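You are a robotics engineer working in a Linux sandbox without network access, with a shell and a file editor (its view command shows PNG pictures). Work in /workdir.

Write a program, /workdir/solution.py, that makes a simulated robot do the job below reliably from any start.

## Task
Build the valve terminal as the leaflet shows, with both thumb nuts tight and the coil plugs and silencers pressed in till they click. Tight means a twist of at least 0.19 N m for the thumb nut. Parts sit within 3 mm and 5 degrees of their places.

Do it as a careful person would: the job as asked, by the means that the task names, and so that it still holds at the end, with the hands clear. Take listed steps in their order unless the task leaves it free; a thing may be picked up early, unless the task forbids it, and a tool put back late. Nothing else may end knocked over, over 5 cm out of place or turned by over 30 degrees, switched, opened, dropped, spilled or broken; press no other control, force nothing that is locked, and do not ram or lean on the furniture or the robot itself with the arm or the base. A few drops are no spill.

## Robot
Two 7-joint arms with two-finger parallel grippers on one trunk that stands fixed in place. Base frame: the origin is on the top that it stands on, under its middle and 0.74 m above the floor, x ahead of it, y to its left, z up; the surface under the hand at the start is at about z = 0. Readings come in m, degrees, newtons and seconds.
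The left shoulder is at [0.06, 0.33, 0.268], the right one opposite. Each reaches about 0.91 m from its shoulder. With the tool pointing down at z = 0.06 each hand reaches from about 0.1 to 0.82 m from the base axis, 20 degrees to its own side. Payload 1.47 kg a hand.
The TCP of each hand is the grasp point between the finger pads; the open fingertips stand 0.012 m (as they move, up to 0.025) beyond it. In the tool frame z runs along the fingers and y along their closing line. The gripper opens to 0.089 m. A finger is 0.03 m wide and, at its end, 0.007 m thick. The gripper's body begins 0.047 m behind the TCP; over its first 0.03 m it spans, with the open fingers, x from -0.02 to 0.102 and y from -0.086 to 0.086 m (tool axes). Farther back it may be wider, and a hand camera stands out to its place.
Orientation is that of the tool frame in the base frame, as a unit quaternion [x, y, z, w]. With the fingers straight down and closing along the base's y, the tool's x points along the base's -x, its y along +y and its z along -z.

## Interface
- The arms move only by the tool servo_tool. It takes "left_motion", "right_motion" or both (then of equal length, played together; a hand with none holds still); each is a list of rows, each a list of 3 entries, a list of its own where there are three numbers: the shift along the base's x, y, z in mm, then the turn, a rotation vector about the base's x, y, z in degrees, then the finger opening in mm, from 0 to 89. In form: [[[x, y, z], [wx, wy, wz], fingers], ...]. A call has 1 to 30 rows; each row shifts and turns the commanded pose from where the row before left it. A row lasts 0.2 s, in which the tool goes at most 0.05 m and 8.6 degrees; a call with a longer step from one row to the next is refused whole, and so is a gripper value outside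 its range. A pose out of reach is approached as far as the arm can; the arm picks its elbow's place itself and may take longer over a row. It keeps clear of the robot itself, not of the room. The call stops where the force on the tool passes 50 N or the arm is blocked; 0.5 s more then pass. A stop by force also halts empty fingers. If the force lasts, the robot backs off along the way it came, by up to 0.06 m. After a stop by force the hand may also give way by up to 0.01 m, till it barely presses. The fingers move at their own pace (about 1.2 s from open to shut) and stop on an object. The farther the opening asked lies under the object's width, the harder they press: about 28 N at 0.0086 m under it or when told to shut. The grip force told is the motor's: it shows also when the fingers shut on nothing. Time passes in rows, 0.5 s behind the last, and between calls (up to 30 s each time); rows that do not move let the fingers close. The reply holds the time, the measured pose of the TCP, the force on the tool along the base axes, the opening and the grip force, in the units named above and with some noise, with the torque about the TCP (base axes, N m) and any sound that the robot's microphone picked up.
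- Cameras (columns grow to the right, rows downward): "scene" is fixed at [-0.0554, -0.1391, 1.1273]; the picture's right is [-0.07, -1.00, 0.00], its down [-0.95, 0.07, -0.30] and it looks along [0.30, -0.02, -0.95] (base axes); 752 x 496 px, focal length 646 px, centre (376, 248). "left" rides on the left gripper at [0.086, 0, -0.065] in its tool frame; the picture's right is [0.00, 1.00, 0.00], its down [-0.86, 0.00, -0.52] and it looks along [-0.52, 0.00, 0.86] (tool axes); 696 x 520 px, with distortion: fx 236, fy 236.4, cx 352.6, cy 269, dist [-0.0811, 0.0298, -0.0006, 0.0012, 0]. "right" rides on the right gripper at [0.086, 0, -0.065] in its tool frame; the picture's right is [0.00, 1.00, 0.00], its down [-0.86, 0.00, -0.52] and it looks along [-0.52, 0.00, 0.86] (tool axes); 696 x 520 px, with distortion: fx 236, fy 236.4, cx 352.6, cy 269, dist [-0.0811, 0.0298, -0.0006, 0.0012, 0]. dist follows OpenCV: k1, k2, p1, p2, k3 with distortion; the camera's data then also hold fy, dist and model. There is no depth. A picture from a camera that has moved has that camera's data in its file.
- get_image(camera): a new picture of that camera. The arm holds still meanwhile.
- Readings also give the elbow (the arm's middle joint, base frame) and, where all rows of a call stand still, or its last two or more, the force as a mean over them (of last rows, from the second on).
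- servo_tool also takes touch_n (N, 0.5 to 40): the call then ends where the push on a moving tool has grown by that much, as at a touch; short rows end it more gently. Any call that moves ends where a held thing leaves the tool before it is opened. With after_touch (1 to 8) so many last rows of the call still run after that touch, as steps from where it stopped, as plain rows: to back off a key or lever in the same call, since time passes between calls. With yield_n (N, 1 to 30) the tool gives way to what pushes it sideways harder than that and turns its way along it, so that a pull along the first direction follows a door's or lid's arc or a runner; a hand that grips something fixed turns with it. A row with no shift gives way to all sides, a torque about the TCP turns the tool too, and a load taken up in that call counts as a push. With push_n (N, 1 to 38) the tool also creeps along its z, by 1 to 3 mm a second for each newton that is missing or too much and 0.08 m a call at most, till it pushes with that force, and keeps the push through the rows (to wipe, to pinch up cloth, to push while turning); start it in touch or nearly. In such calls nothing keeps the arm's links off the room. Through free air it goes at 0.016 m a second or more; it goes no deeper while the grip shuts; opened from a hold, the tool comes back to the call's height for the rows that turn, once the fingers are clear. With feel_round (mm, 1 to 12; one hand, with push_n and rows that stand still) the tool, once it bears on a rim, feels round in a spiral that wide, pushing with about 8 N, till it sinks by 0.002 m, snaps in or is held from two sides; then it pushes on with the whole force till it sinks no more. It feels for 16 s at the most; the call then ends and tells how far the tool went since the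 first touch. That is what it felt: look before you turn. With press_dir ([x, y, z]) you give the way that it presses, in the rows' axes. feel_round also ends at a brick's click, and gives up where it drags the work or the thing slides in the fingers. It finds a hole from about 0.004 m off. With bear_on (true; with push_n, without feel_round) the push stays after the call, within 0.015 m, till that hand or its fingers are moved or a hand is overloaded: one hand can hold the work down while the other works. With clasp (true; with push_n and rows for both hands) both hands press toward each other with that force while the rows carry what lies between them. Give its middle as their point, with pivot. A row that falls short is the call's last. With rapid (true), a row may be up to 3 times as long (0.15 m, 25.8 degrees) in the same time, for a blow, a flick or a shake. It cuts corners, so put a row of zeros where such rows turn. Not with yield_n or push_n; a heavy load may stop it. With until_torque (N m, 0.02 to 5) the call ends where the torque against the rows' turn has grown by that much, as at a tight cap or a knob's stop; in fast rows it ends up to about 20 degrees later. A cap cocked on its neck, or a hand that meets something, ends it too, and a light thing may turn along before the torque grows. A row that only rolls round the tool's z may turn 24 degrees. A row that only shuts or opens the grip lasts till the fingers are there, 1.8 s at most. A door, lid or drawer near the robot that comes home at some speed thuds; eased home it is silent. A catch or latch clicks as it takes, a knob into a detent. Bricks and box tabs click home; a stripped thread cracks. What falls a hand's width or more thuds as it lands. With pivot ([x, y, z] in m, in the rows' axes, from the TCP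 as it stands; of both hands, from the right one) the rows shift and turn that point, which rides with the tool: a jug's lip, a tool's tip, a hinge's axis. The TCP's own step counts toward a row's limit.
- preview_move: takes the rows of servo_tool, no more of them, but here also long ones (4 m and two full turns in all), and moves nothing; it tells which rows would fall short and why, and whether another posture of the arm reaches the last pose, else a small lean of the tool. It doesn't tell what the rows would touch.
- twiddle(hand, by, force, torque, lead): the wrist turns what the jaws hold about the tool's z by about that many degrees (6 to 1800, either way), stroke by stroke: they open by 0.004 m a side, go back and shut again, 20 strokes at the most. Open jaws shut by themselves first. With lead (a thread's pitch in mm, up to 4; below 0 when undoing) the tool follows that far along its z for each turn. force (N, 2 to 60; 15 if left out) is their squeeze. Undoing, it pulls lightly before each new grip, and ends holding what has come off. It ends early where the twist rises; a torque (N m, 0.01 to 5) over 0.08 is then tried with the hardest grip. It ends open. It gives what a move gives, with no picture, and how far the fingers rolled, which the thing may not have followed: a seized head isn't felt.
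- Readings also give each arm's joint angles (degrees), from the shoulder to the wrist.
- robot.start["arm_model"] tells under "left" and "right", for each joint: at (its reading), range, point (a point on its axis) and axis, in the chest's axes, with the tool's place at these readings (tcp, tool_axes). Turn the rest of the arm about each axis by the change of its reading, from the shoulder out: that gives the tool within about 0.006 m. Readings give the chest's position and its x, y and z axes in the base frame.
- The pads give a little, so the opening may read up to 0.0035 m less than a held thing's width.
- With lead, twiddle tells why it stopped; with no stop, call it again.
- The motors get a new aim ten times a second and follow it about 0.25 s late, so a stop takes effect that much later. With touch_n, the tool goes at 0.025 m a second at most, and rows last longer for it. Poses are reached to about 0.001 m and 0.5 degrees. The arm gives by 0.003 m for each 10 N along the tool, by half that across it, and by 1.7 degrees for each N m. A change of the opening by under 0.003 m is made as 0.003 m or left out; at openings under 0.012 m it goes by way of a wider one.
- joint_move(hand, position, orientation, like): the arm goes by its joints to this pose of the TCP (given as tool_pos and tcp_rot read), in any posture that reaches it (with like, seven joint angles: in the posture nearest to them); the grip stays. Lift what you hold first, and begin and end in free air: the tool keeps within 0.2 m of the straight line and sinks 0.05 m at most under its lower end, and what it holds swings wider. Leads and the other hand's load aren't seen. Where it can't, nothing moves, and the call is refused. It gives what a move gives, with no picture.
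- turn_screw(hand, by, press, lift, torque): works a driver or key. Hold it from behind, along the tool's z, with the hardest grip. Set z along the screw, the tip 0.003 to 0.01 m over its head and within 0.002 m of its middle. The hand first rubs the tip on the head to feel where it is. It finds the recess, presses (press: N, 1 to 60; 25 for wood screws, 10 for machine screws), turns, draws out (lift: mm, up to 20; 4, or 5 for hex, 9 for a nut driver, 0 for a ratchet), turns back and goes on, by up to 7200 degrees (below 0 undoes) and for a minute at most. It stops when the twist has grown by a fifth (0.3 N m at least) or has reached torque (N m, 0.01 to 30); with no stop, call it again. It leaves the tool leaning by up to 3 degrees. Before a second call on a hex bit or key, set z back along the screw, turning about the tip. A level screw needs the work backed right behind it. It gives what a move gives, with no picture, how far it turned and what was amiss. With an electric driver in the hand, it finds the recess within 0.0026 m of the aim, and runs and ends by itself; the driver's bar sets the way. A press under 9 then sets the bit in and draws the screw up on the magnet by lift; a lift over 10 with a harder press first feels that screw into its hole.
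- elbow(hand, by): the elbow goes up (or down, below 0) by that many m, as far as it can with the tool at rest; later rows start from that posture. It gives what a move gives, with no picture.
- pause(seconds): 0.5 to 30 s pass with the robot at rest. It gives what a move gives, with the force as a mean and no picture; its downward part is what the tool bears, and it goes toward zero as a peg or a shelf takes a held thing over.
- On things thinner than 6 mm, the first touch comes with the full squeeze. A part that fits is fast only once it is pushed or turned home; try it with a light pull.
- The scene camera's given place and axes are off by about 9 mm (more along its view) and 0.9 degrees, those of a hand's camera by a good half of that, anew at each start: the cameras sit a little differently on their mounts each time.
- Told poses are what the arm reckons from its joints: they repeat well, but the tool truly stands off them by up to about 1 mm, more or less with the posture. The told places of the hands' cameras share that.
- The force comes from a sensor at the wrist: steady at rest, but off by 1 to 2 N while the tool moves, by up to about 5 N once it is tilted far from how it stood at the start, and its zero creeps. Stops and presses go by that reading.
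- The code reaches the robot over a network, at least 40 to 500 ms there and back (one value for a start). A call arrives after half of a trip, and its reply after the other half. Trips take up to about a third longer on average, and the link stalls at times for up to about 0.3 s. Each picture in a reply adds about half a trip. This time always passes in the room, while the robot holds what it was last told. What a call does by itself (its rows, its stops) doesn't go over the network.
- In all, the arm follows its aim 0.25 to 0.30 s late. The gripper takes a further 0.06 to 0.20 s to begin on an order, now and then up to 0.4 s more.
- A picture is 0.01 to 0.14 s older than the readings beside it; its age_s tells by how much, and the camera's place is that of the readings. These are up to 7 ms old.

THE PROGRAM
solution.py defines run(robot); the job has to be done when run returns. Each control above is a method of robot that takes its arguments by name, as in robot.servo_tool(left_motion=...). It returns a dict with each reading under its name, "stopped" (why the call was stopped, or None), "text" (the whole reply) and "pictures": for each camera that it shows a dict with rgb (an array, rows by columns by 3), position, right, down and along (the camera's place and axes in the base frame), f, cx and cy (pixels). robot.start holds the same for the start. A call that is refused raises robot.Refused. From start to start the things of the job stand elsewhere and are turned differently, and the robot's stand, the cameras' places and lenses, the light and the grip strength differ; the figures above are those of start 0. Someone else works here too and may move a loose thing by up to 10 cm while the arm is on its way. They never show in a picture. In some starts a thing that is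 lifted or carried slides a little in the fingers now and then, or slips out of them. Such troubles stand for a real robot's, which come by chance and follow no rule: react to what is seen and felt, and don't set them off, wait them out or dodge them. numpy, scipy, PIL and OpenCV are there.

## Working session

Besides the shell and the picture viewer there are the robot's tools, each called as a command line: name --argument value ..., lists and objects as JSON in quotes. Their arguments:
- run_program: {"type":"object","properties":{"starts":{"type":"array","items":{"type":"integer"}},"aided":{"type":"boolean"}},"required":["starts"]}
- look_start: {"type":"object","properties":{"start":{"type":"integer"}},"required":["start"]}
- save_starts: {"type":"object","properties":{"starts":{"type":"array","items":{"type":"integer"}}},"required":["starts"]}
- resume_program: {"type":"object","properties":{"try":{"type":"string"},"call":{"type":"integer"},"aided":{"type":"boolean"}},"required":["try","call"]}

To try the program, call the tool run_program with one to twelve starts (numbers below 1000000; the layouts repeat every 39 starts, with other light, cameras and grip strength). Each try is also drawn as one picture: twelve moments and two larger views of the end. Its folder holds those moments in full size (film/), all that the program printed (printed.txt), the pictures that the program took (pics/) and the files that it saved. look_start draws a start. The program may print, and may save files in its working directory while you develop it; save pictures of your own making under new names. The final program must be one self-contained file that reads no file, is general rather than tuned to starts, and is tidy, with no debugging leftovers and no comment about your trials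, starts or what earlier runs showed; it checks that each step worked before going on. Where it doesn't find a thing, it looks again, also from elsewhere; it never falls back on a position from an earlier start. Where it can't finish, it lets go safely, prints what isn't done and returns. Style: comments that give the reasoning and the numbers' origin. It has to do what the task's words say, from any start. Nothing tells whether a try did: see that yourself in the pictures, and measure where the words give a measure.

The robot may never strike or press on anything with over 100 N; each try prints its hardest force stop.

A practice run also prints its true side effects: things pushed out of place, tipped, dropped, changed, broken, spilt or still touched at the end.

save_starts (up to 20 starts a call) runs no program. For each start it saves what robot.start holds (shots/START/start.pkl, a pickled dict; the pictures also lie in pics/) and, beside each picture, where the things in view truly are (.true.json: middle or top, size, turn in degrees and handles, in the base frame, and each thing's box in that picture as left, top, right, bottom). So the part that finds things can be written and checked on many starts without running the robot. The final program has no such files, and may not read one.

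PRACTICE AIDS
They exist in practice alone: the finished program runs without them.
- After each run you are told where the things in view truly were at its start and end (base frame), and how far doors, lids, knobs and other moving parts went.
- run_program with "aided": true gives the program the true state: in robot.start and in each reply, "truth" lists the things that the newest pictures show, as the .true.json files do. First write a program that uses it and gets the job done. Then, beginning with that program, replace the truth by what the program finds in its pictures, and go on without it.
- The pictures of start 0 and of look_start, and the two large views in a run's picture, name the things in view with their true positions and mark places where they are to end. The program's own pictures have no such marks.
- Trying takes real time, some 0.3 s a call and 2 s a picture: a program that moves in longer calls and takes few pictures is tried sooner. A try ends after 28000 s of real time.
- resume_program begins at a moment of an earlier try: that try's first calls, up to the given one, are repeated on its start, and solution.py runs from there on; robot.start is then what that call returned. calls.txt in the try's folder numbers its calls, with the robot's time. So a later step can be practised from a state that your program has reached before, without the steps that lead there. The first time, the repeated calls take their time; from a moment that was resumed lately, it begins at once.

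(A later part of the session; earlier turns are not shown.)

```bash
cd /workdir && ls && wc -l src/*.py && cat src/00_head.py src/10_shapes.py src/20_parts.py
```

```text
build.py
dev
lg.sh
mont.py
pics
runs
shots
solution.py
src
start0
v
    90 src/00_head.py
   200 src/10_shapes.py
    58 src/20_parts.py
   138 src/30_robot.py
   146 src/40_vision.py
   116 src/45_evidence.py
   236 src/50_motion.py
    92 src/55_grasps.py
   150 src/60_plans.py
    83 src/65_manifold.py
    59 src/68_reading.py
   197 src/70_lookout.py
   163 src/80_handling.py
   207 src/90_job.py
  1935 total
"""Builds the valve terminal of the leaflet with two arms and their hand cameras.

Lengths are millimetres, angles degrees, forces newtons; a pose is a 4 x 4 matrix.
"""
import copy
import functools
import itertools
from collections import namedtuple

import cv2
import numpy as np
from scipy.optimize import least_squares
from scipy.sparse.csgraph import dijkstra
from scipy.spatial.transform import Rotation

X, Y, Z = np.eye(3)


class Setback(Exception):
    """A step did not work out; the caller may look again and try anew."""


# ---------------------------------------------------------------- poses

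def shift(x=0.0, y=0.0, z=0.0):
    pose = np.eye(4)
    pose[:3, 3] = x, y, z
    return pose


def turn(vector):
    """The rotation about a vector by as many degrees as it is long."""
    pose = np.eye(4)
    pose[:3, :3] = cv2.Rodrigues(np.radians(np.asarray(vector, float)))[0]
    return pose


def frame(x, y, z, origin):
    """The pose with these axes, made exactly square."""
    u, _, v = np.linalg.svd(np.column_stack([x, y, z]))
    pose = shift(*origin)
    pose[:3, :3] = u @ v
    return pose


def inverse(pose):
    back = np.eye(4)
    back[:3, :3] = pose[:3, :3].T
    back[:3, 3] = -pose[:3, 3] @ pose[:3, :3]
    return back


def apply(pose, points):
    """Points (n x 3) moved by one pose, or by each of a stack of poses."""
    points = np.asarray(points, float)
    if points.ndim == 1:
        return pose[..., :3, :3] @ points + pose[..., :3, 3]
    return points @ np.swapaxes(pose[..., :3, :3], -1, -2) + pose[..., None, :3, 3]


def difference(start, end):
    """The shift and the rotation vector, in base axes, from one pose to another."""
    spin = Rotation.from_matrix(end[..., :3, :3] @ np.swapaxes(start[..., :3, :3], -1, -2))
    return np.concatenate([end[..., :3, 3] - start[..., :3, 3], spin.as_rotvec(degrees=True)], -1)


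def moved(pose, step):
    """The pose after a step as difference() gives it."""
    result = turn(step[3:]) @ pose
    result[:3, 3] = pose[:3, 3] + step[:3]
    return result


def raised(pose, height):
    return shift(z=height) @ pose


def length(vectors):
    return np.linalg.norm(vectors, axis=-1)


def unit(vectors):
    return vectors / np.maximum(length(vectors), 1e-9)[..., None]


def heading(pose):
    """The angle of a pose's x axis about the vertical."""
    return np.degrees(np.arctan2(pose[1, 0], pose[0, 0]))


# ---------------------------------------------------------------- colours and shapes

# Each material as the hand cameras show it, measured against the table so that light and camera drop out.
# Shade and glare change how bright and how saturated it looks, but not its hue. The columns are:
# hue, its scatter; log brightness and saturation in deep shade, and in glare; the saturation's scatter.
PALETTE = {"table": (39, 0.013, -0.60, 0.18, 0.22, 0.12, 0.020), "light": (39, 0.020, -0.80, 0.14, 0.50, -0.01, 0.035),
           "dark": (40, 0.025, -1.40, 0.13, 0.00, 0.00, 0.050), "black": (30, 0.040, -1.80, 0.14, -0.70, 0.00, 0.065),
           "brass": (42, 0.040, -1.00, 0.62, 0.50, 0.34, 0.120), "brown": (29, 0.020, -1.00, 0.68, -0.35, 0.48, 0.075),
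           "orange": (23, 0.022, -1.20, 0.86, -0.05, 0.70, 0.130), "red": (-3, 0.060, -1.40, 1.10, -0.05, 0.85, 0.270),
           "blue": (-140, 0.040, -1.30, 0.60, -0.10, 0.65, 0.230), "glint": (55, 0.050, 0.25, 0.20, 0.70, 0.05, 0.150)}

# A box, or an upright rod, with rounded edges. Without a colour it only hides things and is in the way.
Solid = namedtuple("Solid", "is_rod centre half colour rounding")


def box(xs, ys, zs, colour=None, rounding=0.0):
    low, high = np.sort([xs, ys, zs]).T.astype(float)
    return Solid(False, (low + high) / 2, (high - low) / 2, colour, rounding)


def rod(x, y, radius, zs, colour=None, rounding=0.0):
    return box((x - radius, x + radius), (y - radius, y + radius), zs, colour, rounding)._replace(is_rod=True)


def spheres_in(solid, radius):
    """Spheres (x, y, z, r) of at most this radius that fill a solid."""
    radius = min(radius, solid.half.min())
    reach = solid.half - radius
    lines = [np.linspace(-a, a, int(np.ceil(2 * a / (1.4 * radius) - 1e-6)) + 1) for a in reach]
    centres = np.array(list(itertools.product(*lines)))
    if solid.is_rod:
        centres[:, :2] *= np.minimum(1, reach[0] / np.maximum(length(centres[:, :2]), 1e-9))[:, None]
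    return np.column_stack([centres + solid.centre, np.full(len(centres), radius)])


def carry(pose, spheres):
    """Spheres moved by one pose or by each of a stack of poses."""
    centres = apply(pose, spheres[:, :3])
    return np.concatenate([centres, np.broadcast_to(spheres[:, 3:], centres.shape[:-1] + (1,))], -1)


class Obstacles:
    """Posed solids, kept in arrays for distances and lines of sight."""

    def __init__(self, posed):
        posed = list(posed)
        self.into = np.array([inverse(pose @ shift(*s.centre)) for pose, s in posed]).reshape(-1, 4, 4)
        self.centre = np.array([apply(pose, s.centre) for pose, s in posed]).reshape(-1, 3)
        self.half = np.array([s.half for _, s in posed]).reshape(-1, 3)
        self.is_rod = np.array([s.is_rod for _, s in posed], bool)
        self.extent = np.einsum("mji,mj->mi", np.abs(self.into[:, :3, :3]), self.half)

    def clearance(self, spheres, most=40.0):
        """For each set of spheres (... x n x 4), its least distance from any solid, capped at most."""
        flat = spheres.reshape(-1, 4)
        least = np.full(len(flat), most)
        low, high = flat[:, :3] - flat[:, 3:] - most, flat[:, :3] + flat[:, 3:] + most
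        near = ((self.centre + self.extent > low.min(0)) & (self.centre - self.extent < high.max(0))).all(1)
        for k in np.flatnonzero(near):
            rows = np.flatnonzero(((high > self.centre[k] - self.extent[k])
                                   & (low < self.centre[k] + self.extent[k])).all(1))
            local = np.abs(apply(self.into[k], flat[rows, :3]))
            if self.is_rod[k]:
                local = np.column_stack([length(local[:, :2]), local[:, 2]])
            beyond = local - self.half[k, 3 - local.shape[1]:]
            distance = length(np.maximum(beyond, 0)) + np.minimum(beyond.max(1), 0) - flat[rows, 3]
            least[rows] = np.minimum(least[rows], distance)
        return least.reshape(spheres.shape[:-1]).min(-1)

    def cast(self, eye, rays, grown=0.0, owners=-1):
        """How far each ray from the eye goes till it meets a solid (taken larger by grown) other than its owner, and which."""
        depth, struck = np.full(len(rays), np.inf), np.full(len(rays), -1)
        to_centre, radius = self.centre - eye, length(self.half + abs(grown))
        least = np.sqrt(np.maximum((to_centre ** 2).sum(1) - radius ** 2, 0)) - 1e9 * (length(to_centre) < radius)
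        near = to_centre @ rays.T > least[:, None]
        for k in np.flatnonzero(near.any(1) & (self.half + grown > 0).all(1)):
            rows = np.flatnonzero(near[k] & (owners != k))
            start, half = apply(self.into[k], eye), self.half[k] + grown
            way = self.into[k, :3, :3] @ rays[rows].T + 1e-12
            first, second = (-half - start)[:, None] / way, (half - start)[:, None] / way
            enter, leave = np.minimum(first, second).max(0), np.maximum(first, second).min(0)
            if self.is_rod[k]:
                square = (way[:2] ** 2).sum(0)
                middle = -(start[:2] @ way[:2]) / square
                root = np.sqrt(np.maximum(middle ** 2 - (start[:2] @ start[:2] - half[0] ** 2) / square, 0))
                enter, leave = np.maximum(enter, middle - root), np.minimum(leave, middle + root)
            nearer = (enter < leave) & (leave > 0) & (enter < depth[rows])
            depth[rows[nearer]], struck[rows[nearer]] = enter[nearer], k
        return depth, struck

    def hide(self, eye, points, grown=0.0, owners=-1):
        """Which points lie behind a solid, seen from the eye."""
        return self.cast(eye, unit(points - eye), grown, owners)[0] < length(points - eye) - 0.3


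def steps_along(half, spacing):
    """Even steps from -half to half, none at the very ends."""
    count = max(1, round(2 * half / spacing)) if half > 0 else 0
    return (np.arange(count) + 0.5) * 2 * half / max(count, 1) - half


def lattice(count):
    """Points spread evenly, and in no rows, over the square from -1 to 1."""
    order = np.arange(max(1, round(count))) + 0.5
    return 2 * np.column_stack([order / len(order), order * 0.618034 % 1]) - 1


def spoke(angle):
    return np.array([np.cos(angle), np.sin(angle), 0.0])


def edge_samples(solid, spacing):
    """Rows of a point on an edge and the normals of the two faces that meet there."""
    centre, half = solid.centre, solid.half
    clear = half - solid.rounding - 0.8  # the blur rounds off corners
    if solid.is_rod:  # its side counts as many narrow faces, so that two of their edges outline it
        radius, facet = half[0], np.pi / 24
        rims = [np.r_[centre + radius * spoke(a) + end * half[2] * Z, spoke(a), end * Z]
                for end in (-1, 1) for a in steps_along(np.pi, spacing / radius)]
        return rims + [np.r_[centre + radius * spoke(a) + t * Z, spoke(a - facet), spoke(a + facet)]
                       for a in steps_along(np.pi, 2 * facet) for t in steps_along(clear[2], spacing)]
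    return [np.r_[centre + half * (first * a + second * b) + t * c, first * a, second * b]
            for a, b, c in ((X, Y, Z), (Y, Z, X), (Z, X, Y)) for first, second in itertools.product((-1, 1), repeat=2)
            for t in steps_along(clear @ c, spacing)]


def face_samples(solid, patch):
    """Rows of a point on a face and the face's normal times the area, about one patch, that the point stands for."""
    centre, half = solid.centre, solid.half
    if solid.is_rod:
        radius, side, end = half[0], 4 * np.pi * half[0] * half[2], np.pi * half[0] ** 2
        round_it, on_it = lattice(side / patch), lattice(end / patch)
        rows = [np.r_[centre + radius * spoke(np.pi * v) + u * half[2] * Z, spoke(np.pi * v) * side / len(round_it)]
                for u, v in round_it]
        return rows + [np.r_[centre + radius * np.sqrt((u + 1) / 2) * spoke(np.pi * v) + way * half[2] * Z,
                             way * Z * end / len(on_it)] for way in (-1, 1) for u, v in on_it]
    rows = []
    for a, b, c in ((X, Y, Z), (Y, Z, X), (Z, X, Y)):
        area = 4 * (half @ a) * (half @ b)
        points = lattice(area / patch)
        rows += [np.r_[centre + half * (u * a + v * b + way * c), way * c * area / len(points)]
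                 for way in (-1, 1) for u, v in points]
    return rows


BEARINGS = np.array([np.sqrt(1 - u * u) * spoke(np.pi * v) + u * Z for u, v in lattice(120)])  # all round a sphere


class Shape:
    """A rigid thing made of solids, with points along its edges and over its faces for matching pictures."""

    def __init__(self, name, solids, spacing=1.0):
        self.name, self.solids = name, solids
        low = np.min([s.centre - s.half for s in solids], 0)
        high = np.max([s.centre + s.half for s in solids], 0)
        self.bounds = box(*zip(low, high))
        self.middle = self.bounds.centre
        self.own = Obstacles((np.eye(4), s) for s in solids)
        painted = [(index, solid) for index, solid in enumerate(solids) if solid.colour]

        edges = np.array([np.append(row, index) for index, solid in painted for row in edge_samples(solid, spacing)])
        self.edge_points, self.edge_sides = edges[:, :3], edges[:, 3:9].reshape(-1, 2, 3)
        self.edge_solid = edges[:, 9].astype(int)
        is_corner = (self.edge_sides[:, 0] * self.edge_sides[:, 1]).sum(1) < 0.5
        self.edge_rounding = np.array([solid.rounding for solid in solids])[self.edge_solid] * is_corner

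        patch = sum(8 * solid.half @ np.roll(solid.half, 1) for _, solid in painted) / 450  # about that many points in all
        faces = [(row, list(PALETTE).index(solid.colour)) for _, solid in painted for row in face_samples(solid, patch)]
        rows, self.face_colours = map(np.array, zip(*faces))
        self.face_points, self.face_areas = rows[:, :3], rows[:, 3:]

    def around(self, point, radius):
        """The same shape with only its edges near a point, which becomes its middle."""
        near, keep = copy.copy(self), length(self.edge_points - point) < radius
        for name in ("edge_points", "edge_sides", "edge_solid", "edge_rounding"):
            setattr(near, name, getattr(self, name)[keep])
        near.middle = point
        return near

    def _unhidden(self):
        lifted = self.face_points + 0.2 * unit(self.face_areas)
        return np.array([~self.own.hide(self.middle + 2000 * way, lifted) | (self.face_areas @ way < 0) for way in BEARINGS])

    def facing(self, eyes):
        """For some eyes in the shape's frame: each face point's area times the eye's height over its face; 0 if hidden."""
        over = eyes @ self.face_areas.T - (self.face_points * self.face_areas).sum(1)
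        return over.clip(0) * self._unhidden[((eyes - self.middle) @ BEARINGS.T).argmax(1)]

    def outline(self, eye):
        """The visible outline of each solid from an eye in the shape's frame: points, outward ways, solids."""
        facing = (self.edge_sides @ eye - np.einsum("nsi,ni->ns", self.edge_sides, self.edge_points)) > 0
        rows = np.flatnonzero(facing[:, 0] != facing[:, 1])
        points, sides = self.edge_points[rows], self.edge_sides[rows]
        outward = unit(np.cross(np.cross(sides[:, 0], sides[:, 1]), points - eye))
        outward *= np.sign((outward * sides.sum(1)).sum(1))[:, None]
        points = points + self.edge_rounding[rows, None] * (outward - sides.sum(1))
        seen = ~np.any([self.own.hide(eye, points + aside * outward - unit(points - eye), -0.05, self.edge_solid[rows])
                        for aside in (-0.3, 0.7)], 0)
        return points[seen], outward[seen], self.edge_solid[rows][seen], np.cross(sides[:, 0], sides[:, 1])[seen]
# ---------------------------------------------------------------- the kit, as measured in close pictures

# The manifold's frame: origin on the table under its middle, x from station 1 to 5, y to the back.
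DECK = 30.0
STATIONS = [-72.0, -36.0, 0.0, 36.0, 72.0]
STUDS = [(-121.8, -11.9), (121.8, -11.9)]
PORTS = [(-155.0, 18.0), (155.0, 18.0)]
SLEEVE_TOP, STUD_TOP, PORT_TOP = 59.0, 81.0, 46.4

GASKETS = Shape("gaskets", [box((x - 10.3, x + 10.3), (-26.3, 26.3), (DECK, DECK + 0.15), "black") for x in STATIONS], spacing=2.0)
MANIFOLD = Shape("manifold", [
    box((-188.2, 188.2), (-45, 45), (0, 5), "dark", 0.6),
    box((-170, 170), (-34, 34), (5, DECK), "light", 1.6),
    *GASKETS.solids,
    *[rod(x, y, 2.5, (DECK, DECK + 6)) for x in STATIONS for y in (-19.5, 19.5)],
    *[rod(x, y, 5.0, (DECK, SLEEVE_TOP)) for x, y in STUDS],
    *[rod(x, y, 3.0, (SLEEVE_TOP, STUD_TOP)) for x, y in STUDS],
    *[rod(x, y, 8.0, (DECK, PORT_TOP - 4)) for x, y in PORTS],
    *[rod(x, y, 8.0, (PORT_TOP - 4, PORT_TOP), "blue", 0.5) for x, y in PORTS],
    *[box((x - 1, x + 11), (-53, -33), (10, 24)) for x in STATIONS]], spacing=2.0)

# Each part's frame stands as the part does when fitted, with the origin under its middle.
COIL_Y, COIL_TOP, SPIGOT_TOP = 16.0, 52.0, 59.2


def valve(name, colour):
    return Shape(name, [
        box((-10.9, 10.9), (-26.8, 26.8), (0, 30), colour, 0.8),
        box((-10.7, 10.7), (COIL_Y - 10.7, COIL_Y + 10.7), (30, COIL_TOP), "black", 1.5),
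        box((-4.3, 4.3), (COIL_Y - 4.3, COIL_Y + 4.3), (COIL_TOP, SPIGOT_TOP), "brass", 1.0)])


WHITE_VALVE, BLUE_VALVE = valve("white valve", "light"), valve("blue valve", "blue")
BLOCK = Shape("blanking block", [box((-10.9, 10.9), (-26.8, 26.8), (0, 30), "black", 0.8)])
BAR = Shape("clamp bar", [box((-132.8, 132.8), (-6.9, 6.9), (0, 10), "red", 0.5),
                          *[rod(x, 0, 3.6, (10, 10.1), "red") for x, _ in STUDS]], spacing=1.5)
NUT = Shape("thumb nut", [rod(0, 0, 12.3, (5.2, 17), "brass", 0.5), rod(0, 0, 7, (0, 5.2), "brass"),
                          rod(0, 0, 3, (17, 17.1), "black"), rod(0, 0, 3, (-0.1, 0), "black")])
PLUG = Shape("coil plug", [box((-8.85, 8.85), (-8.85, 8.85), (0, 21.9), "orange", 0.6), rod(0, 0, 5.2, (21.9, 27), "black", 0.8)])
STEM = 13.7
SILENCER = Shape("silencer", [rod(0, 0, 2.9, (0, STEM), "light", 0.8), rod(0, 0, 8.4, (STEM, 20.4), "light", 0.3),
                              rod(0, 0, 7.7, (20.4, 35), "brown", 0.3), rod(0, 0, 7.2, (35, 49.5), "brown", 1.5)])
HOLDER = Shape("silencer holder", [box((-45, 45), (-16, 16), (0, 18), "dark", 0.5)], spacing=1.5)


def leaflet(pose, grown=0.0):
    """The leaflet, which stands like a tent with a floor, as posed solids."""
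    sheet = box((-210 - grown, 210 + grown), (-grown, 1 + 3 * grown), (0, 282 + grown))
    floor = box((-210 - grown, 210 + grown), (-99.5, 99.5), (0, 1))
    return [(pose, floor)] + [(pose @ turn(side * Z) @ shift(y=-99.5) @ turn(-20 * X), sheet) for side in (0, 180)]


# The work place round the manifold: the table's top, the wall behind it, and the side tables with what stands on them.
TABLE = box((-615, 615), (-380, 415), (-30, 0), "table")
SURROUNDINGS = [box((-1500, 1500), (415, 700), (0, 1500)),
                box((-1500, -650), (-600, 415), (0, 300)), box((650, 1500), (-600, 415), (0, 300))]
# The leaflet stands like a tent about 260 behind the manifold, turned by up to 15 degrees; till it is found, this is kept free.
LEAFLET_ZONE = [(shift(y=100) @ turn(-20 * X), box((-370, 370), (0, 40), (0, 285))), (np.eye(4), box((-370, 370), (200, 415), (0, 268)))]
```

```bash
cd /workdir && cat src/30_robot.py src/50_motion.py
```

```text
# ---------------------------------------------------------------- the robot's body

DOWN = np.diag([-1.0, 1.0, -1.0, 1.0])  # fingers down, the camera on the robot's side
WIDEST = 89.0
FINGER_HALF = 15.0


def tip_reach(opening):
    """How far the fingertips stand beyond the TCP: they swing on 55 mm links, 12 mm out when open, 25 at most."""
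    return np.sqrt(55.0 ** 2 - (opening / 2 - 9.0) ** 2) - 29.8


def finger_solids(opening):
    """Both fingers with their knuckles in the tool frame, each with the sphere size that models it."""
    tip, inner = tip_reach(opening), opening / 2
    pieces = [(FINGER_HALF, 0, 7, -16, 0, 3.5), (FINGER_HALF + 1, 0, 13, -42, -16, 6.5),
              (18, 0, 20, -60, -40, 10), (12, 15, 50, -76, -52, 12)]
    return [(box((-wide, wide), (side * (inner + near), side * (inner + far)), (tip + back, tip + front)), radius)
            for side in (-1, 1) for wide, near, far, back, front, radius in pieces]


# The gripper's body and wrist, its camera with the stalk, and the box on its other side.
HAND_BODY = np.vstack([
    spheres_in(box((-24, 24), (-58, 58), (-100, -47)), 22), spheres_in(box((-35, 35), (-52, 52), (-160, -90)), 35),
    spheres_in(rod(0, 0, 44, (-280, -130)), 44), spheres_in(box((68, 106), (-19, 19), (-88, -47)), 15),
    [[45, 0, -115, 14], [65, 0, -100, 14]], spheres_in(box((-62, -28), (-24, 24), (-124, -74)), 14)])


HAND_HULL = np.array([[0, 0, -10, 62], [0, 0, -95, 75], [86, 0, -68, 34]], float)  # all of it, roughly


@functools.lru_cache
def hand_spheres(opening):
    corners = [(x, side * (opening / 2 + y), tip_reach(opening), 0)
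               for x in (-FINGER_HALF, FINGER_HALF) for side in (-1, 1) for y in (0, 7)]
    return np.vstack([spheres_in(solid, radius) for solid, radius in finger_solids(opening)] + [corners, HAND_BODY])


# The trunk: its round foot, the bracket on it, and the room that its mast takes up.
TRUNK = [rod(0, 0, 50, (0, 70)), box((-105, 62), (-32, 32), (55, 100)), box((-330, -20), (-45, 45), (90, 900))]


class Chain:
    """One arm's kinematics, from the model that the robot tells."""

    def __init__(self, model, chest):
        self.rest = np.array(model["at"])
        self.low, self.high = np.array(model["range"]).T
        self.points = apply(chest, 1000 * np.array(model["point"]))
        self.axes = unit(np.array(model["axis"]) @ chest[:3, :3].T)
        self.tool = chest @ frame(*model["tool_axes"], 1000 * np.array(model["tcp"]))
        self.cross = np.cross(np.eye(3), self.axes[:, None])
        self.shoulder = self.points[0]
        x, y, z = self.shoulder
        self.column = [rod(x, y, 66, (0, 16)), rod(x, y, 54, (0, z)), rod(x, y, 72, (z - 55, z + 55)),
                       box((x - 115, x), (y - 25, y + 25), (0, 50))]

    def links(self, joints):
        """How each of the seven links has moved from its told rest, for a stack of postures."""
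        angle = np.radians(joints - self.rest)[..., None, None]
        each = np.zeros(joints.shape + (4, 4))
        each[..., :3, :3] = np.eye(3) + np.sin(angle) * self.cross + (1 - np.cos(angle)) * (self.cross @ self.cross)
        each[..., :3, 3] = self.points - (each[..., :3, :3] @ self.points[..., None])[..., 0]
        each[..., 3, 3] = 1
        for k in range(1, 7):
            each[:, k] = each[:, k - 1] @ each[:, k]
        return each

    def joint_places(self, links):
        return (links[..., :3, :3] @ self.points[..., None])[..., 0] + links[..., :3, 3]

    def tool_poses(self, joints):
        return self.links(joints)[:, 6] @ self.tool

    def solve(self, targets, joints, steps, easing=0):
        """Damped least squares from a stack of postures; also tells which of them got there.

        In the first few steps, as many as easing says, the elbow swings to take joints away from their ends.
        """
        lever = 250.0  # mm that count as much as a radian
        for step in range(steps + 1):
            links = self.links(joints)
            tool = links[:, 6] @ self.tool
            error = difference(tool, np.broadcast_to(targets, tool.shape))
            arrived = (length(error[:, :3]) < 0.3) & (length(error[:, 3:]) < 0.1)
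            if step == steps or (arrived.all() and step >= easing):
                return joints, arrived
            error[:, 3:] = np.radians(error[:, 3:]) * lever
            axes = (links[..., :3, :3] @ self.axes[..., None])[..., 0]
            slope = np.concatenate([np.cross(axes, tool[:, None, :3, 3] - self.joint_places(links)), axes * lever], -1)
            normal = np.swapaxes(slope, 1, 2) @ slope + 60.0 * np.eye(6)
            wish = 0.7 * np.radians(np.clip(joints, self.low + 30, self.high - 30) - joints)[..., None] * (step < easing)
            change = np.degrees(wish + slope @ np.linalg.solve(normal, error[..., None] - np.swapaxes(slope, 1, 2) @ wish))[..., 0]
            joints = joints + change * np.minimum(1, 35 / np.maximum(np.abs(change).max(1), 1e-9))[:, None]

    def postures(self, target):
        """Postures all round the elbow's circle that reach a pose, with the wrist bent either way."""
        way = target[:3, 3] - self.shoulder
        bearing = np.degrees(np.arctan2(way[1], way[0]))
        sense = np.sign(self.axes[0, 2])  # the two arms count their roll joints in opposite senses
        seeds = np.array([[sense * (bearing + swing), -20 - 0.5 * abs(swing), -sense * swing, 135, roll, bend, 0.0]
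                          for swing in (-85, -65, -45, -25, -10, 0, 10, 25, 45, 65, 85)
                          for roll, bend in ((-sense * swing, 70), (90, 60), (-90, 60), (180 + sense * swing, -30))])
        tools = self.tool_poses(seeds)
        flange = (self.links(seeds)[:, 6, :3, :3] @ self.axes[6] * tools[:, :3, 2]).sum(1)
        seeds[:, 6] = flange * np.degrees(np.arctan2(tools[:, :3, 1] @ target[:3, 0], tools[:, :3, 0] @ target[:3, 0]))
        joints, arrived = self.solve(target, seeds, 22)
        joints = joints[arrived]
        twin = joints.copy()  # the shoulder reaches the same place bent the other way
        twin[:, [0, 2]] += 180
        twin[:, 1] *= -1
        middle = (self.low + self.high) / 2
        joints = (np.vstack([joints, twin]) - middle + 180) % 360 - 180 + middle
        cramped = joints[np.abs(self.slack(joints)) < 25]
        if len(cramped):
            eased, arrived = self.solve(target, cramped, 12, easing=8)
            joints = np.vstack([joints, eased[arrived]])
        return joints[self.slack(joints) > 0]

    def slack(self, joints):
        """How far the joint nearest to the end of its range is from it."""
        return np.minimum(joints - self.low, self.high - joints).min(-1)

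    def elbow_lean(self, joints):
        """By how many degrees the arm's plane leans from the upright."""
        places = self.joint_places(self.links(joints))
        normal = unit(np.cross(places[:, 3] - self.shoulder, places[:, 5] - self.shoulder))
        return np.degrees(np.arcsin(normal[:, 2]))

    def arm_spheres(self, joints):
        """Spheres round the links, from the upper arm (first five) by the forearm to the wrist (last three)."""
        places = self.joint_places(self.links(joints))
        layout = [(1, 2, 0.45, 62), (1, 2, 0.7, 62), (2, 3, 0.0, 65), (2, 3, 1.0, 85), (3, 4, 0.25, 75),
                  (3, 4, 0.5, 65), (3, 4, 0.75, 65), (3, 4, 1.0, 72)]
        return np.stack([np.column_stack([places[:, a] + part * (places[:, b] - places[:, a]), np.full(len(places), r)])
                         for a, b, part, r in layout], 1)


# ---------------------------------------------------------------- moving an arm

FLOOR = 70.0  # hands travel above the tallest loose part (59), since parts may have been moved unseen
HOP = np.array([40, 30, 40, 35, 50, 45, 100])  # the longest joint move, joint by joint: a short one needs no detour
STRAIGHT_WRIST = 16.0  # bent less than this, a tool pose hardly tells one posture from another
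PARKING = np.array([-80.0, -25, 0, 112, 0, 93, 0])  # folded and swung out to its own side, the hand 400 high
MARGIN = 10.0  # kept from all that is known while travelling


class Space:
    """The room that one arm has while the other stands still."""

    def __init__(self, arm, other, others_joints, solids):
        self.chain = arm.chain
        body = [(np.eye(4), solid) for solid in TRUNK + other.chain.column + other.solids(others_joints)]
        column = [(np.eye(4), solid) for solid in arm.chain.column]
        self.room, self.column, self.body = Obstacles(solids + body), Obstacles(column), Obstacles(body + column)

    def for_hand(self, tools, spheres, floor=0.0):
        """The clearance of spheres that ride on the tool, for a stack of its poses."""
        placed = carry(tools, spheres)
        height = (placed[..., 2] - placed[..., 3]).min(-1) - floor
        return np.minimum(np.minimum(self.room.clearance(placed), self.column.clearance(placed)), height)

    def for_links(self, joints):
        """The clearance of the arm itself, also from its own hand, for a stack of postures."""
        links, hand = self.chain.arm_spheres(joints), carry(self.chain.tool_poses(joints), HAND_HULL)
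        own = length(links[:, :5, None, :3] - hand[:, None, :, :3]) - links[:, :5, None, 3] - hand[:, None, :, 3]
        return np.min([self.room.clearance(links), self.column.clearance(links[:, 5:]) + 35, own.min((1, 2)),
                       (links[..., 2] - links[..., 3]).min(-1) - FLOOR / 2], 0)

    def for_travel(self, joints, spheres):
        return np.minimum(self.for_hand(self.chain.tool_poses(joints), spheres, FLOOR - MARGIN), self.for_links(joints))

    def way_up(self, tool, hand, load):
        """The nearest pose in free air that a straight move from this one gets to: plumb if it can, else slanting."""
        slants = [Z + 0.8 * turn(angle * Z)[:3, 0] for angle in range(0, 360, 45)]
        for way in [Z] + sorted(slants, key=lambda slant: slant @ tool[:3, 2]):
            tools = np.array([shift(*(rise * way)) @ tool for rise in range(0, 130, 5)])
            both = np.vstack([hand, load])
            passable = np.minimum.accumulate(self.for_hand(tools, hand if way is Z else both)) > 0.4
            free = passable & (self.for_hand(tools, both, FLOOR - MARGIN) > MARGIN + 2)
            if free.any():
                return tools[free.argmax()]
        return None

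    def route(self, start, goal, spheres, barred):
        """Postures to pass by straight joint moves: the shortest way through a net whose edges are checked on demand."""
        ends = np.array([start, goal])
        lifted = [self.chain.solve(raised(self.chain.tool_poses(ends), height), ends, 12)[0] for height in (50, 110, 200)]
        upright = [[swing, shoulder, 0, elbow, 0, 180 - shoulder - elbow, roll] for swing in range(-150, 151, 25)
                   for shoulder, elbow in ((-35, 130), (-35, 105), (-15, 112), (-10, 85), (10, 95))
                   for roll in np.linspace(start[6], goal[6], 3)]
        vias = np.vstack(lifted + [upright, np.clip((start + goal) / 2 + SCATTER, self.chain.low + 8, self.chain.high - 8)])
        bend = np.max(np.outer(np.sign(ends[:, 5]), vias[:, 5]), 0)  # the wrist flips only if the ends differ in it
        vias = vias[(self.chain.slack(vias) > 3) & (bend > STRAIGHT_WRIST)]
        nodes = np.vstack([ends, vias[self.for_travel(vias, spheres) > MARGIN]])
        # The big joints sweep the most room; each stop on the way costs as much as 25 degrees of them.
        cost = length((nodes[:, None] - nodes) * (1, 1, 0.8, 0.8, 0.5, 0.5, 0.25)) + 25
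        margins = np.append(np.minimum(self.for_travel(ends, spheres) - 1.5, MARGIN), [MARGIN] * (len(nodes) - 2))
        proven = set()
        for _ in range(400):
            before = dijkstra(cost, indices=1, return_predecessors=True)[1]
            if before[0] < 0:
                break
            path = [0]
            while path[-1] != 1:
                path.append(before[path[-1]])
            for a, b in zip(path, path[1:]):
                if (a, b) not in proven:
                    if tuple(nodes[b].round()) in barred or not self._passes(nodes[a], nodes[b], spheres, margins[[a, b]].min()):
                        cost[a, b] = cost[b, a] = np.inf
                        break
                    proven.add((a, b))
            else:
                return nodes[path[1:]]
        raise Setback("no free way for the arm")

    def _passes(self, start, goal, spheres, margin):
        joints = np.linspace(start, goal, int(np.abs(goal - start).max() / 2.5) + 3)
        tips = self.chain.tool_poses(joints)[:, :3, 3]
        # joint_move would take a way of its own if the tool strayed by 200 or sank by 50.
        if length(tips - np.linspace(tips[0], tips[-1], len(tips))).max() > 150 or tips[:, 2].min() < tips[[0, -1], 2].min() - 35:
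            return False
        return all(self.for_travel(some, spheres).min() > margin for some in (joints[len(joints) // 8::5], joints))


SCATTER = np.random.default_rng(0).normal(0, 35, (120, 7))  # detours round the middle of a joint move


class Arm:
    """One arm with its gripper and camera: what it last reported, and its plain moves."""

    def __init__(self, rig, side):
        self.rig, self.side, self.readings = rig, side, {}
        start = rig.robot.start
        self.chain = Chain(start["arm_model"][side], frame(*start["chest axes"], 1000 * np.array(start["chest position"])))
        self.note(start)
        self.camera = Camera(start["pictures"][side], self.tool)
        self.aim, self.asked = self.tool, WIDEST  # rows go on from what was commanded, not from what was reached
        self.load = np.zeros((0, 4))
        self.parking = PARKING

    def note(self, reply):
        """Takes in a reply's readings; a picture's reply has none."""
        self.readings.update(reply)
        joints, position, quaternion, self.force, self.torque, width = (
            np.array(self.readings[f"{self.side}_{name}"], float)
            for name in ("joint angles", "tool_pos", "tcp_rot", "ft_force", "wrist_torque", "grip_width"))
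        self.joints, self.opening, self.tool = joints, 1000 * float(width), shift(*(1000 * position))
        self.tool[:3, :3] = Rotation.from_quat(quaternion).as_matrix()

    @property
    def parked(self):
        return np.abs(self.joints - self.parking).max() < 15

    def solids(self, joints):
        """Rods round the arm and its hand in a posture, with the 40 mm that the robot keeps between its arms."""
        hand = carry(self.chain.tool_poses(joints[None])[0], HAND_HULL)
        spheres = np.vstack([self.chain.arm_spheres(joints[None])[0], hand]) + (0, 0, 0, 40)
        x, y, z = self.chain.shoulder
        return [rod(x, y, 133, (z - 75, z + 75))] + [rod(x, y, r, (z - 0.8 * r, z + 0.8 * r)) for x, y, z, r in spheres]

    def choose_parking(self, space):
        """Swings the folded arm, in thought, from where it is towards its parking for as long as the room allows."""
        postures = np.linspace(np.r_[self.joints[0], PARKING[1:]], PARKING, 20)
        room = np.minimum.accumulate(space.for_travel(postures, hand_spheres(WIDEST)).clip(None, 25))
        self.parking = postures[room >= room[0]][-1]

    def cover(self, grown):
        """The hand's solids that its own camera sees, in the tool frame."""
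        solids = [solid for solid, _ in finger_solids(self.opening)] + [box((-26, 26), (-90, 90), (-100, -40))]
        return [solid._replace(half=solid.half + grown) for solid in solids]

    def view_of(self, reply):
        return View(self.camera, reply["pictures"][self.side], self.opening)

    def look(self):
        return self.view_of(self.rig.call("get_image", camera=self.side))

    def servo(self, goal=None, pace=25.0, rest=0, **options):
        """Moves the tool in a straight line by rows of pace mm, then rests for some rows; tells why it stopped early."""
        goal = self.aim if goal is None else goal
        step = difference(self.aim, goal)
        count = int(np.ceil(max(length(step[:3]) / pace, length(step[3:]) / 6, not rest)))
        rows = [[(step[:3] / count).tolist(), (step[3:] / count).tolist(), self.asked] for _ in range(count)]
        rows += [[[0, 0, 0], [0, 0, 0], self.asked]] * rest
        for first in range(0, len(rows), 30):
            stopped = self.rig.call("servo_tool", **{self.side + "_motion": rows[first:first + 30]}, **options)["stopped"]
            if stopped:
                break
        miss = difference(self.tool, goal)
        fell_short = length(miss[:3]) > 12 or length(miss[3:]) > 4
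        if stopped and "touch_n" in options:  # the commanded pose stays on the rows' line
            self.aim = moved(goal, -step * np.clip(miss[:3] @ step[:3] / max(step[:3] @ step[:3], 1e-9), 0, 1))
        else:
            self.aim = self.tool if stopped or fell_short or "push_n" in options else goal
        return stopped or ("out of reach" if fell_short and "push_n" not in options else None)

    def press(self, force, **options):
        """Pushes straight down, then eases off till the commanded pose is the true one again."""
        for push, extra in ((force, options), (2, {})):
            self.servo(rest=8, push_n=push, press_dir=[0, 0, -1], **extra)

    def go(self, goal, **options):
        """A straight move on which nothing is to be met."""
        if stopped := self.servo(goal, **options):
            raise Setback(f"the hand did not get through ({stopped.split(';')[0]})")

    def grip(self, opening):
        self.asked = float(np.clip(opening, 0, WIDEST))
        self.servo()

    def travel(self, joints, space):
        """Goes to a posture by joint moves; a move that the robot refuses is planned round."""
        spheres = np.vstack([hand_spheres(self.opening), self.load])
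        barred = set()
        for _ in range(8):
            try:
                start = self.joints
                for via in space.route(start, joints, spheres, barred):
                    hops = np.linspace(start, via, int(np.ceil((np.abs(via - start) / HOP).max())) + 1)[1:-1]
                    for hop in [*hops[np.abs(hops[:, 5]) > STRAIGHT_WRIST], via]:
                        if not self._jump(hop):
                            raise Setback("the arm was stopped on its way")
                    start = via
                return
            except self.rig.robot.Refused:
                barred.add(tuple(via.round()))
        raise Setback("the robot refuses the way")

    def _jump(self, joints):
        goal = self.chain.tool_poses(joints[None])[0]
        reply = self.rig.call("joint_move", hand=self.side, position=(goal[:3, 3] / 1000).tolist(), like=joints.tolist(),
                              orientation=Rotation.from_matrix(goal[:3, :3]).as_quat().tolist())
        self.aim = self.tool if reply["stopped"] else goal
        return not reply["stopped"]

    def reach(self, targets, space, slack=8.0):
        """For each way to bend the wrist, the best posture (with its cost) from which the tool passes through the targets."""
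        joints = self.chain.postures(targets[0])
        first, cost = joints, np.zeros(len(joints))
        for target in targets:
            if len(joints):
                joints, arrived = self.chain.solve(target, joints, 8)
                room, spare = space.for_links(joints), self.chain.slack(joints)
                # The servo moves the elbow a little on its own, so postures with room to spare are better.
                cramp = np.maximum(0, 30 - spare) + np.maximum(0, 35 - room) + np.maximum(0, 30 - np.abs(joints[:, 5]))
                cost = cost + cramp / len(targets)
                good = arrived & (spare > slack) & (room > MARGIN) & (np.abs(joints[:, 5]) > STRAIGHT_WRIST)
                first, joints, cost = first[good], joints[good], cost[good]
        if not len(joints):
            return {}
        # The servo favours an upright elbow; a wrist bent backwards or rolled far takes a wide swing to get to.
        cost = cost + 0.25 * np.abs(self.chain.elbow_lean(first)) + 0.01 * length(first - self.joints)
        cost = cost + 15 * (first[:, 5] < 0) + 0.1 * np.maximum(0, np.abs(first[:, [2, 4]]) - 60).sum(1)
        return {np.sign(first[k, 5]): (first[k], cost[k]) for k in np.argsort(-cost)}


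class Rig:
    """The robot with both arms."""

    def __init__(self, robot):
        self.robot = robot
        self.arms = [Arm(self, "left"), Arm(self, "right")]
        self.heard = ""

    def call(self, control, **arguments):
        reply = getattr(self.robot, control)(**arguments)
        for arm in self.arms:
            arm.note(reply)
        self.heard += str(reply.get("heard") or "")
        return reply

    def other(self, arm):
        return self.arms[arm is self.arms[0]]
```

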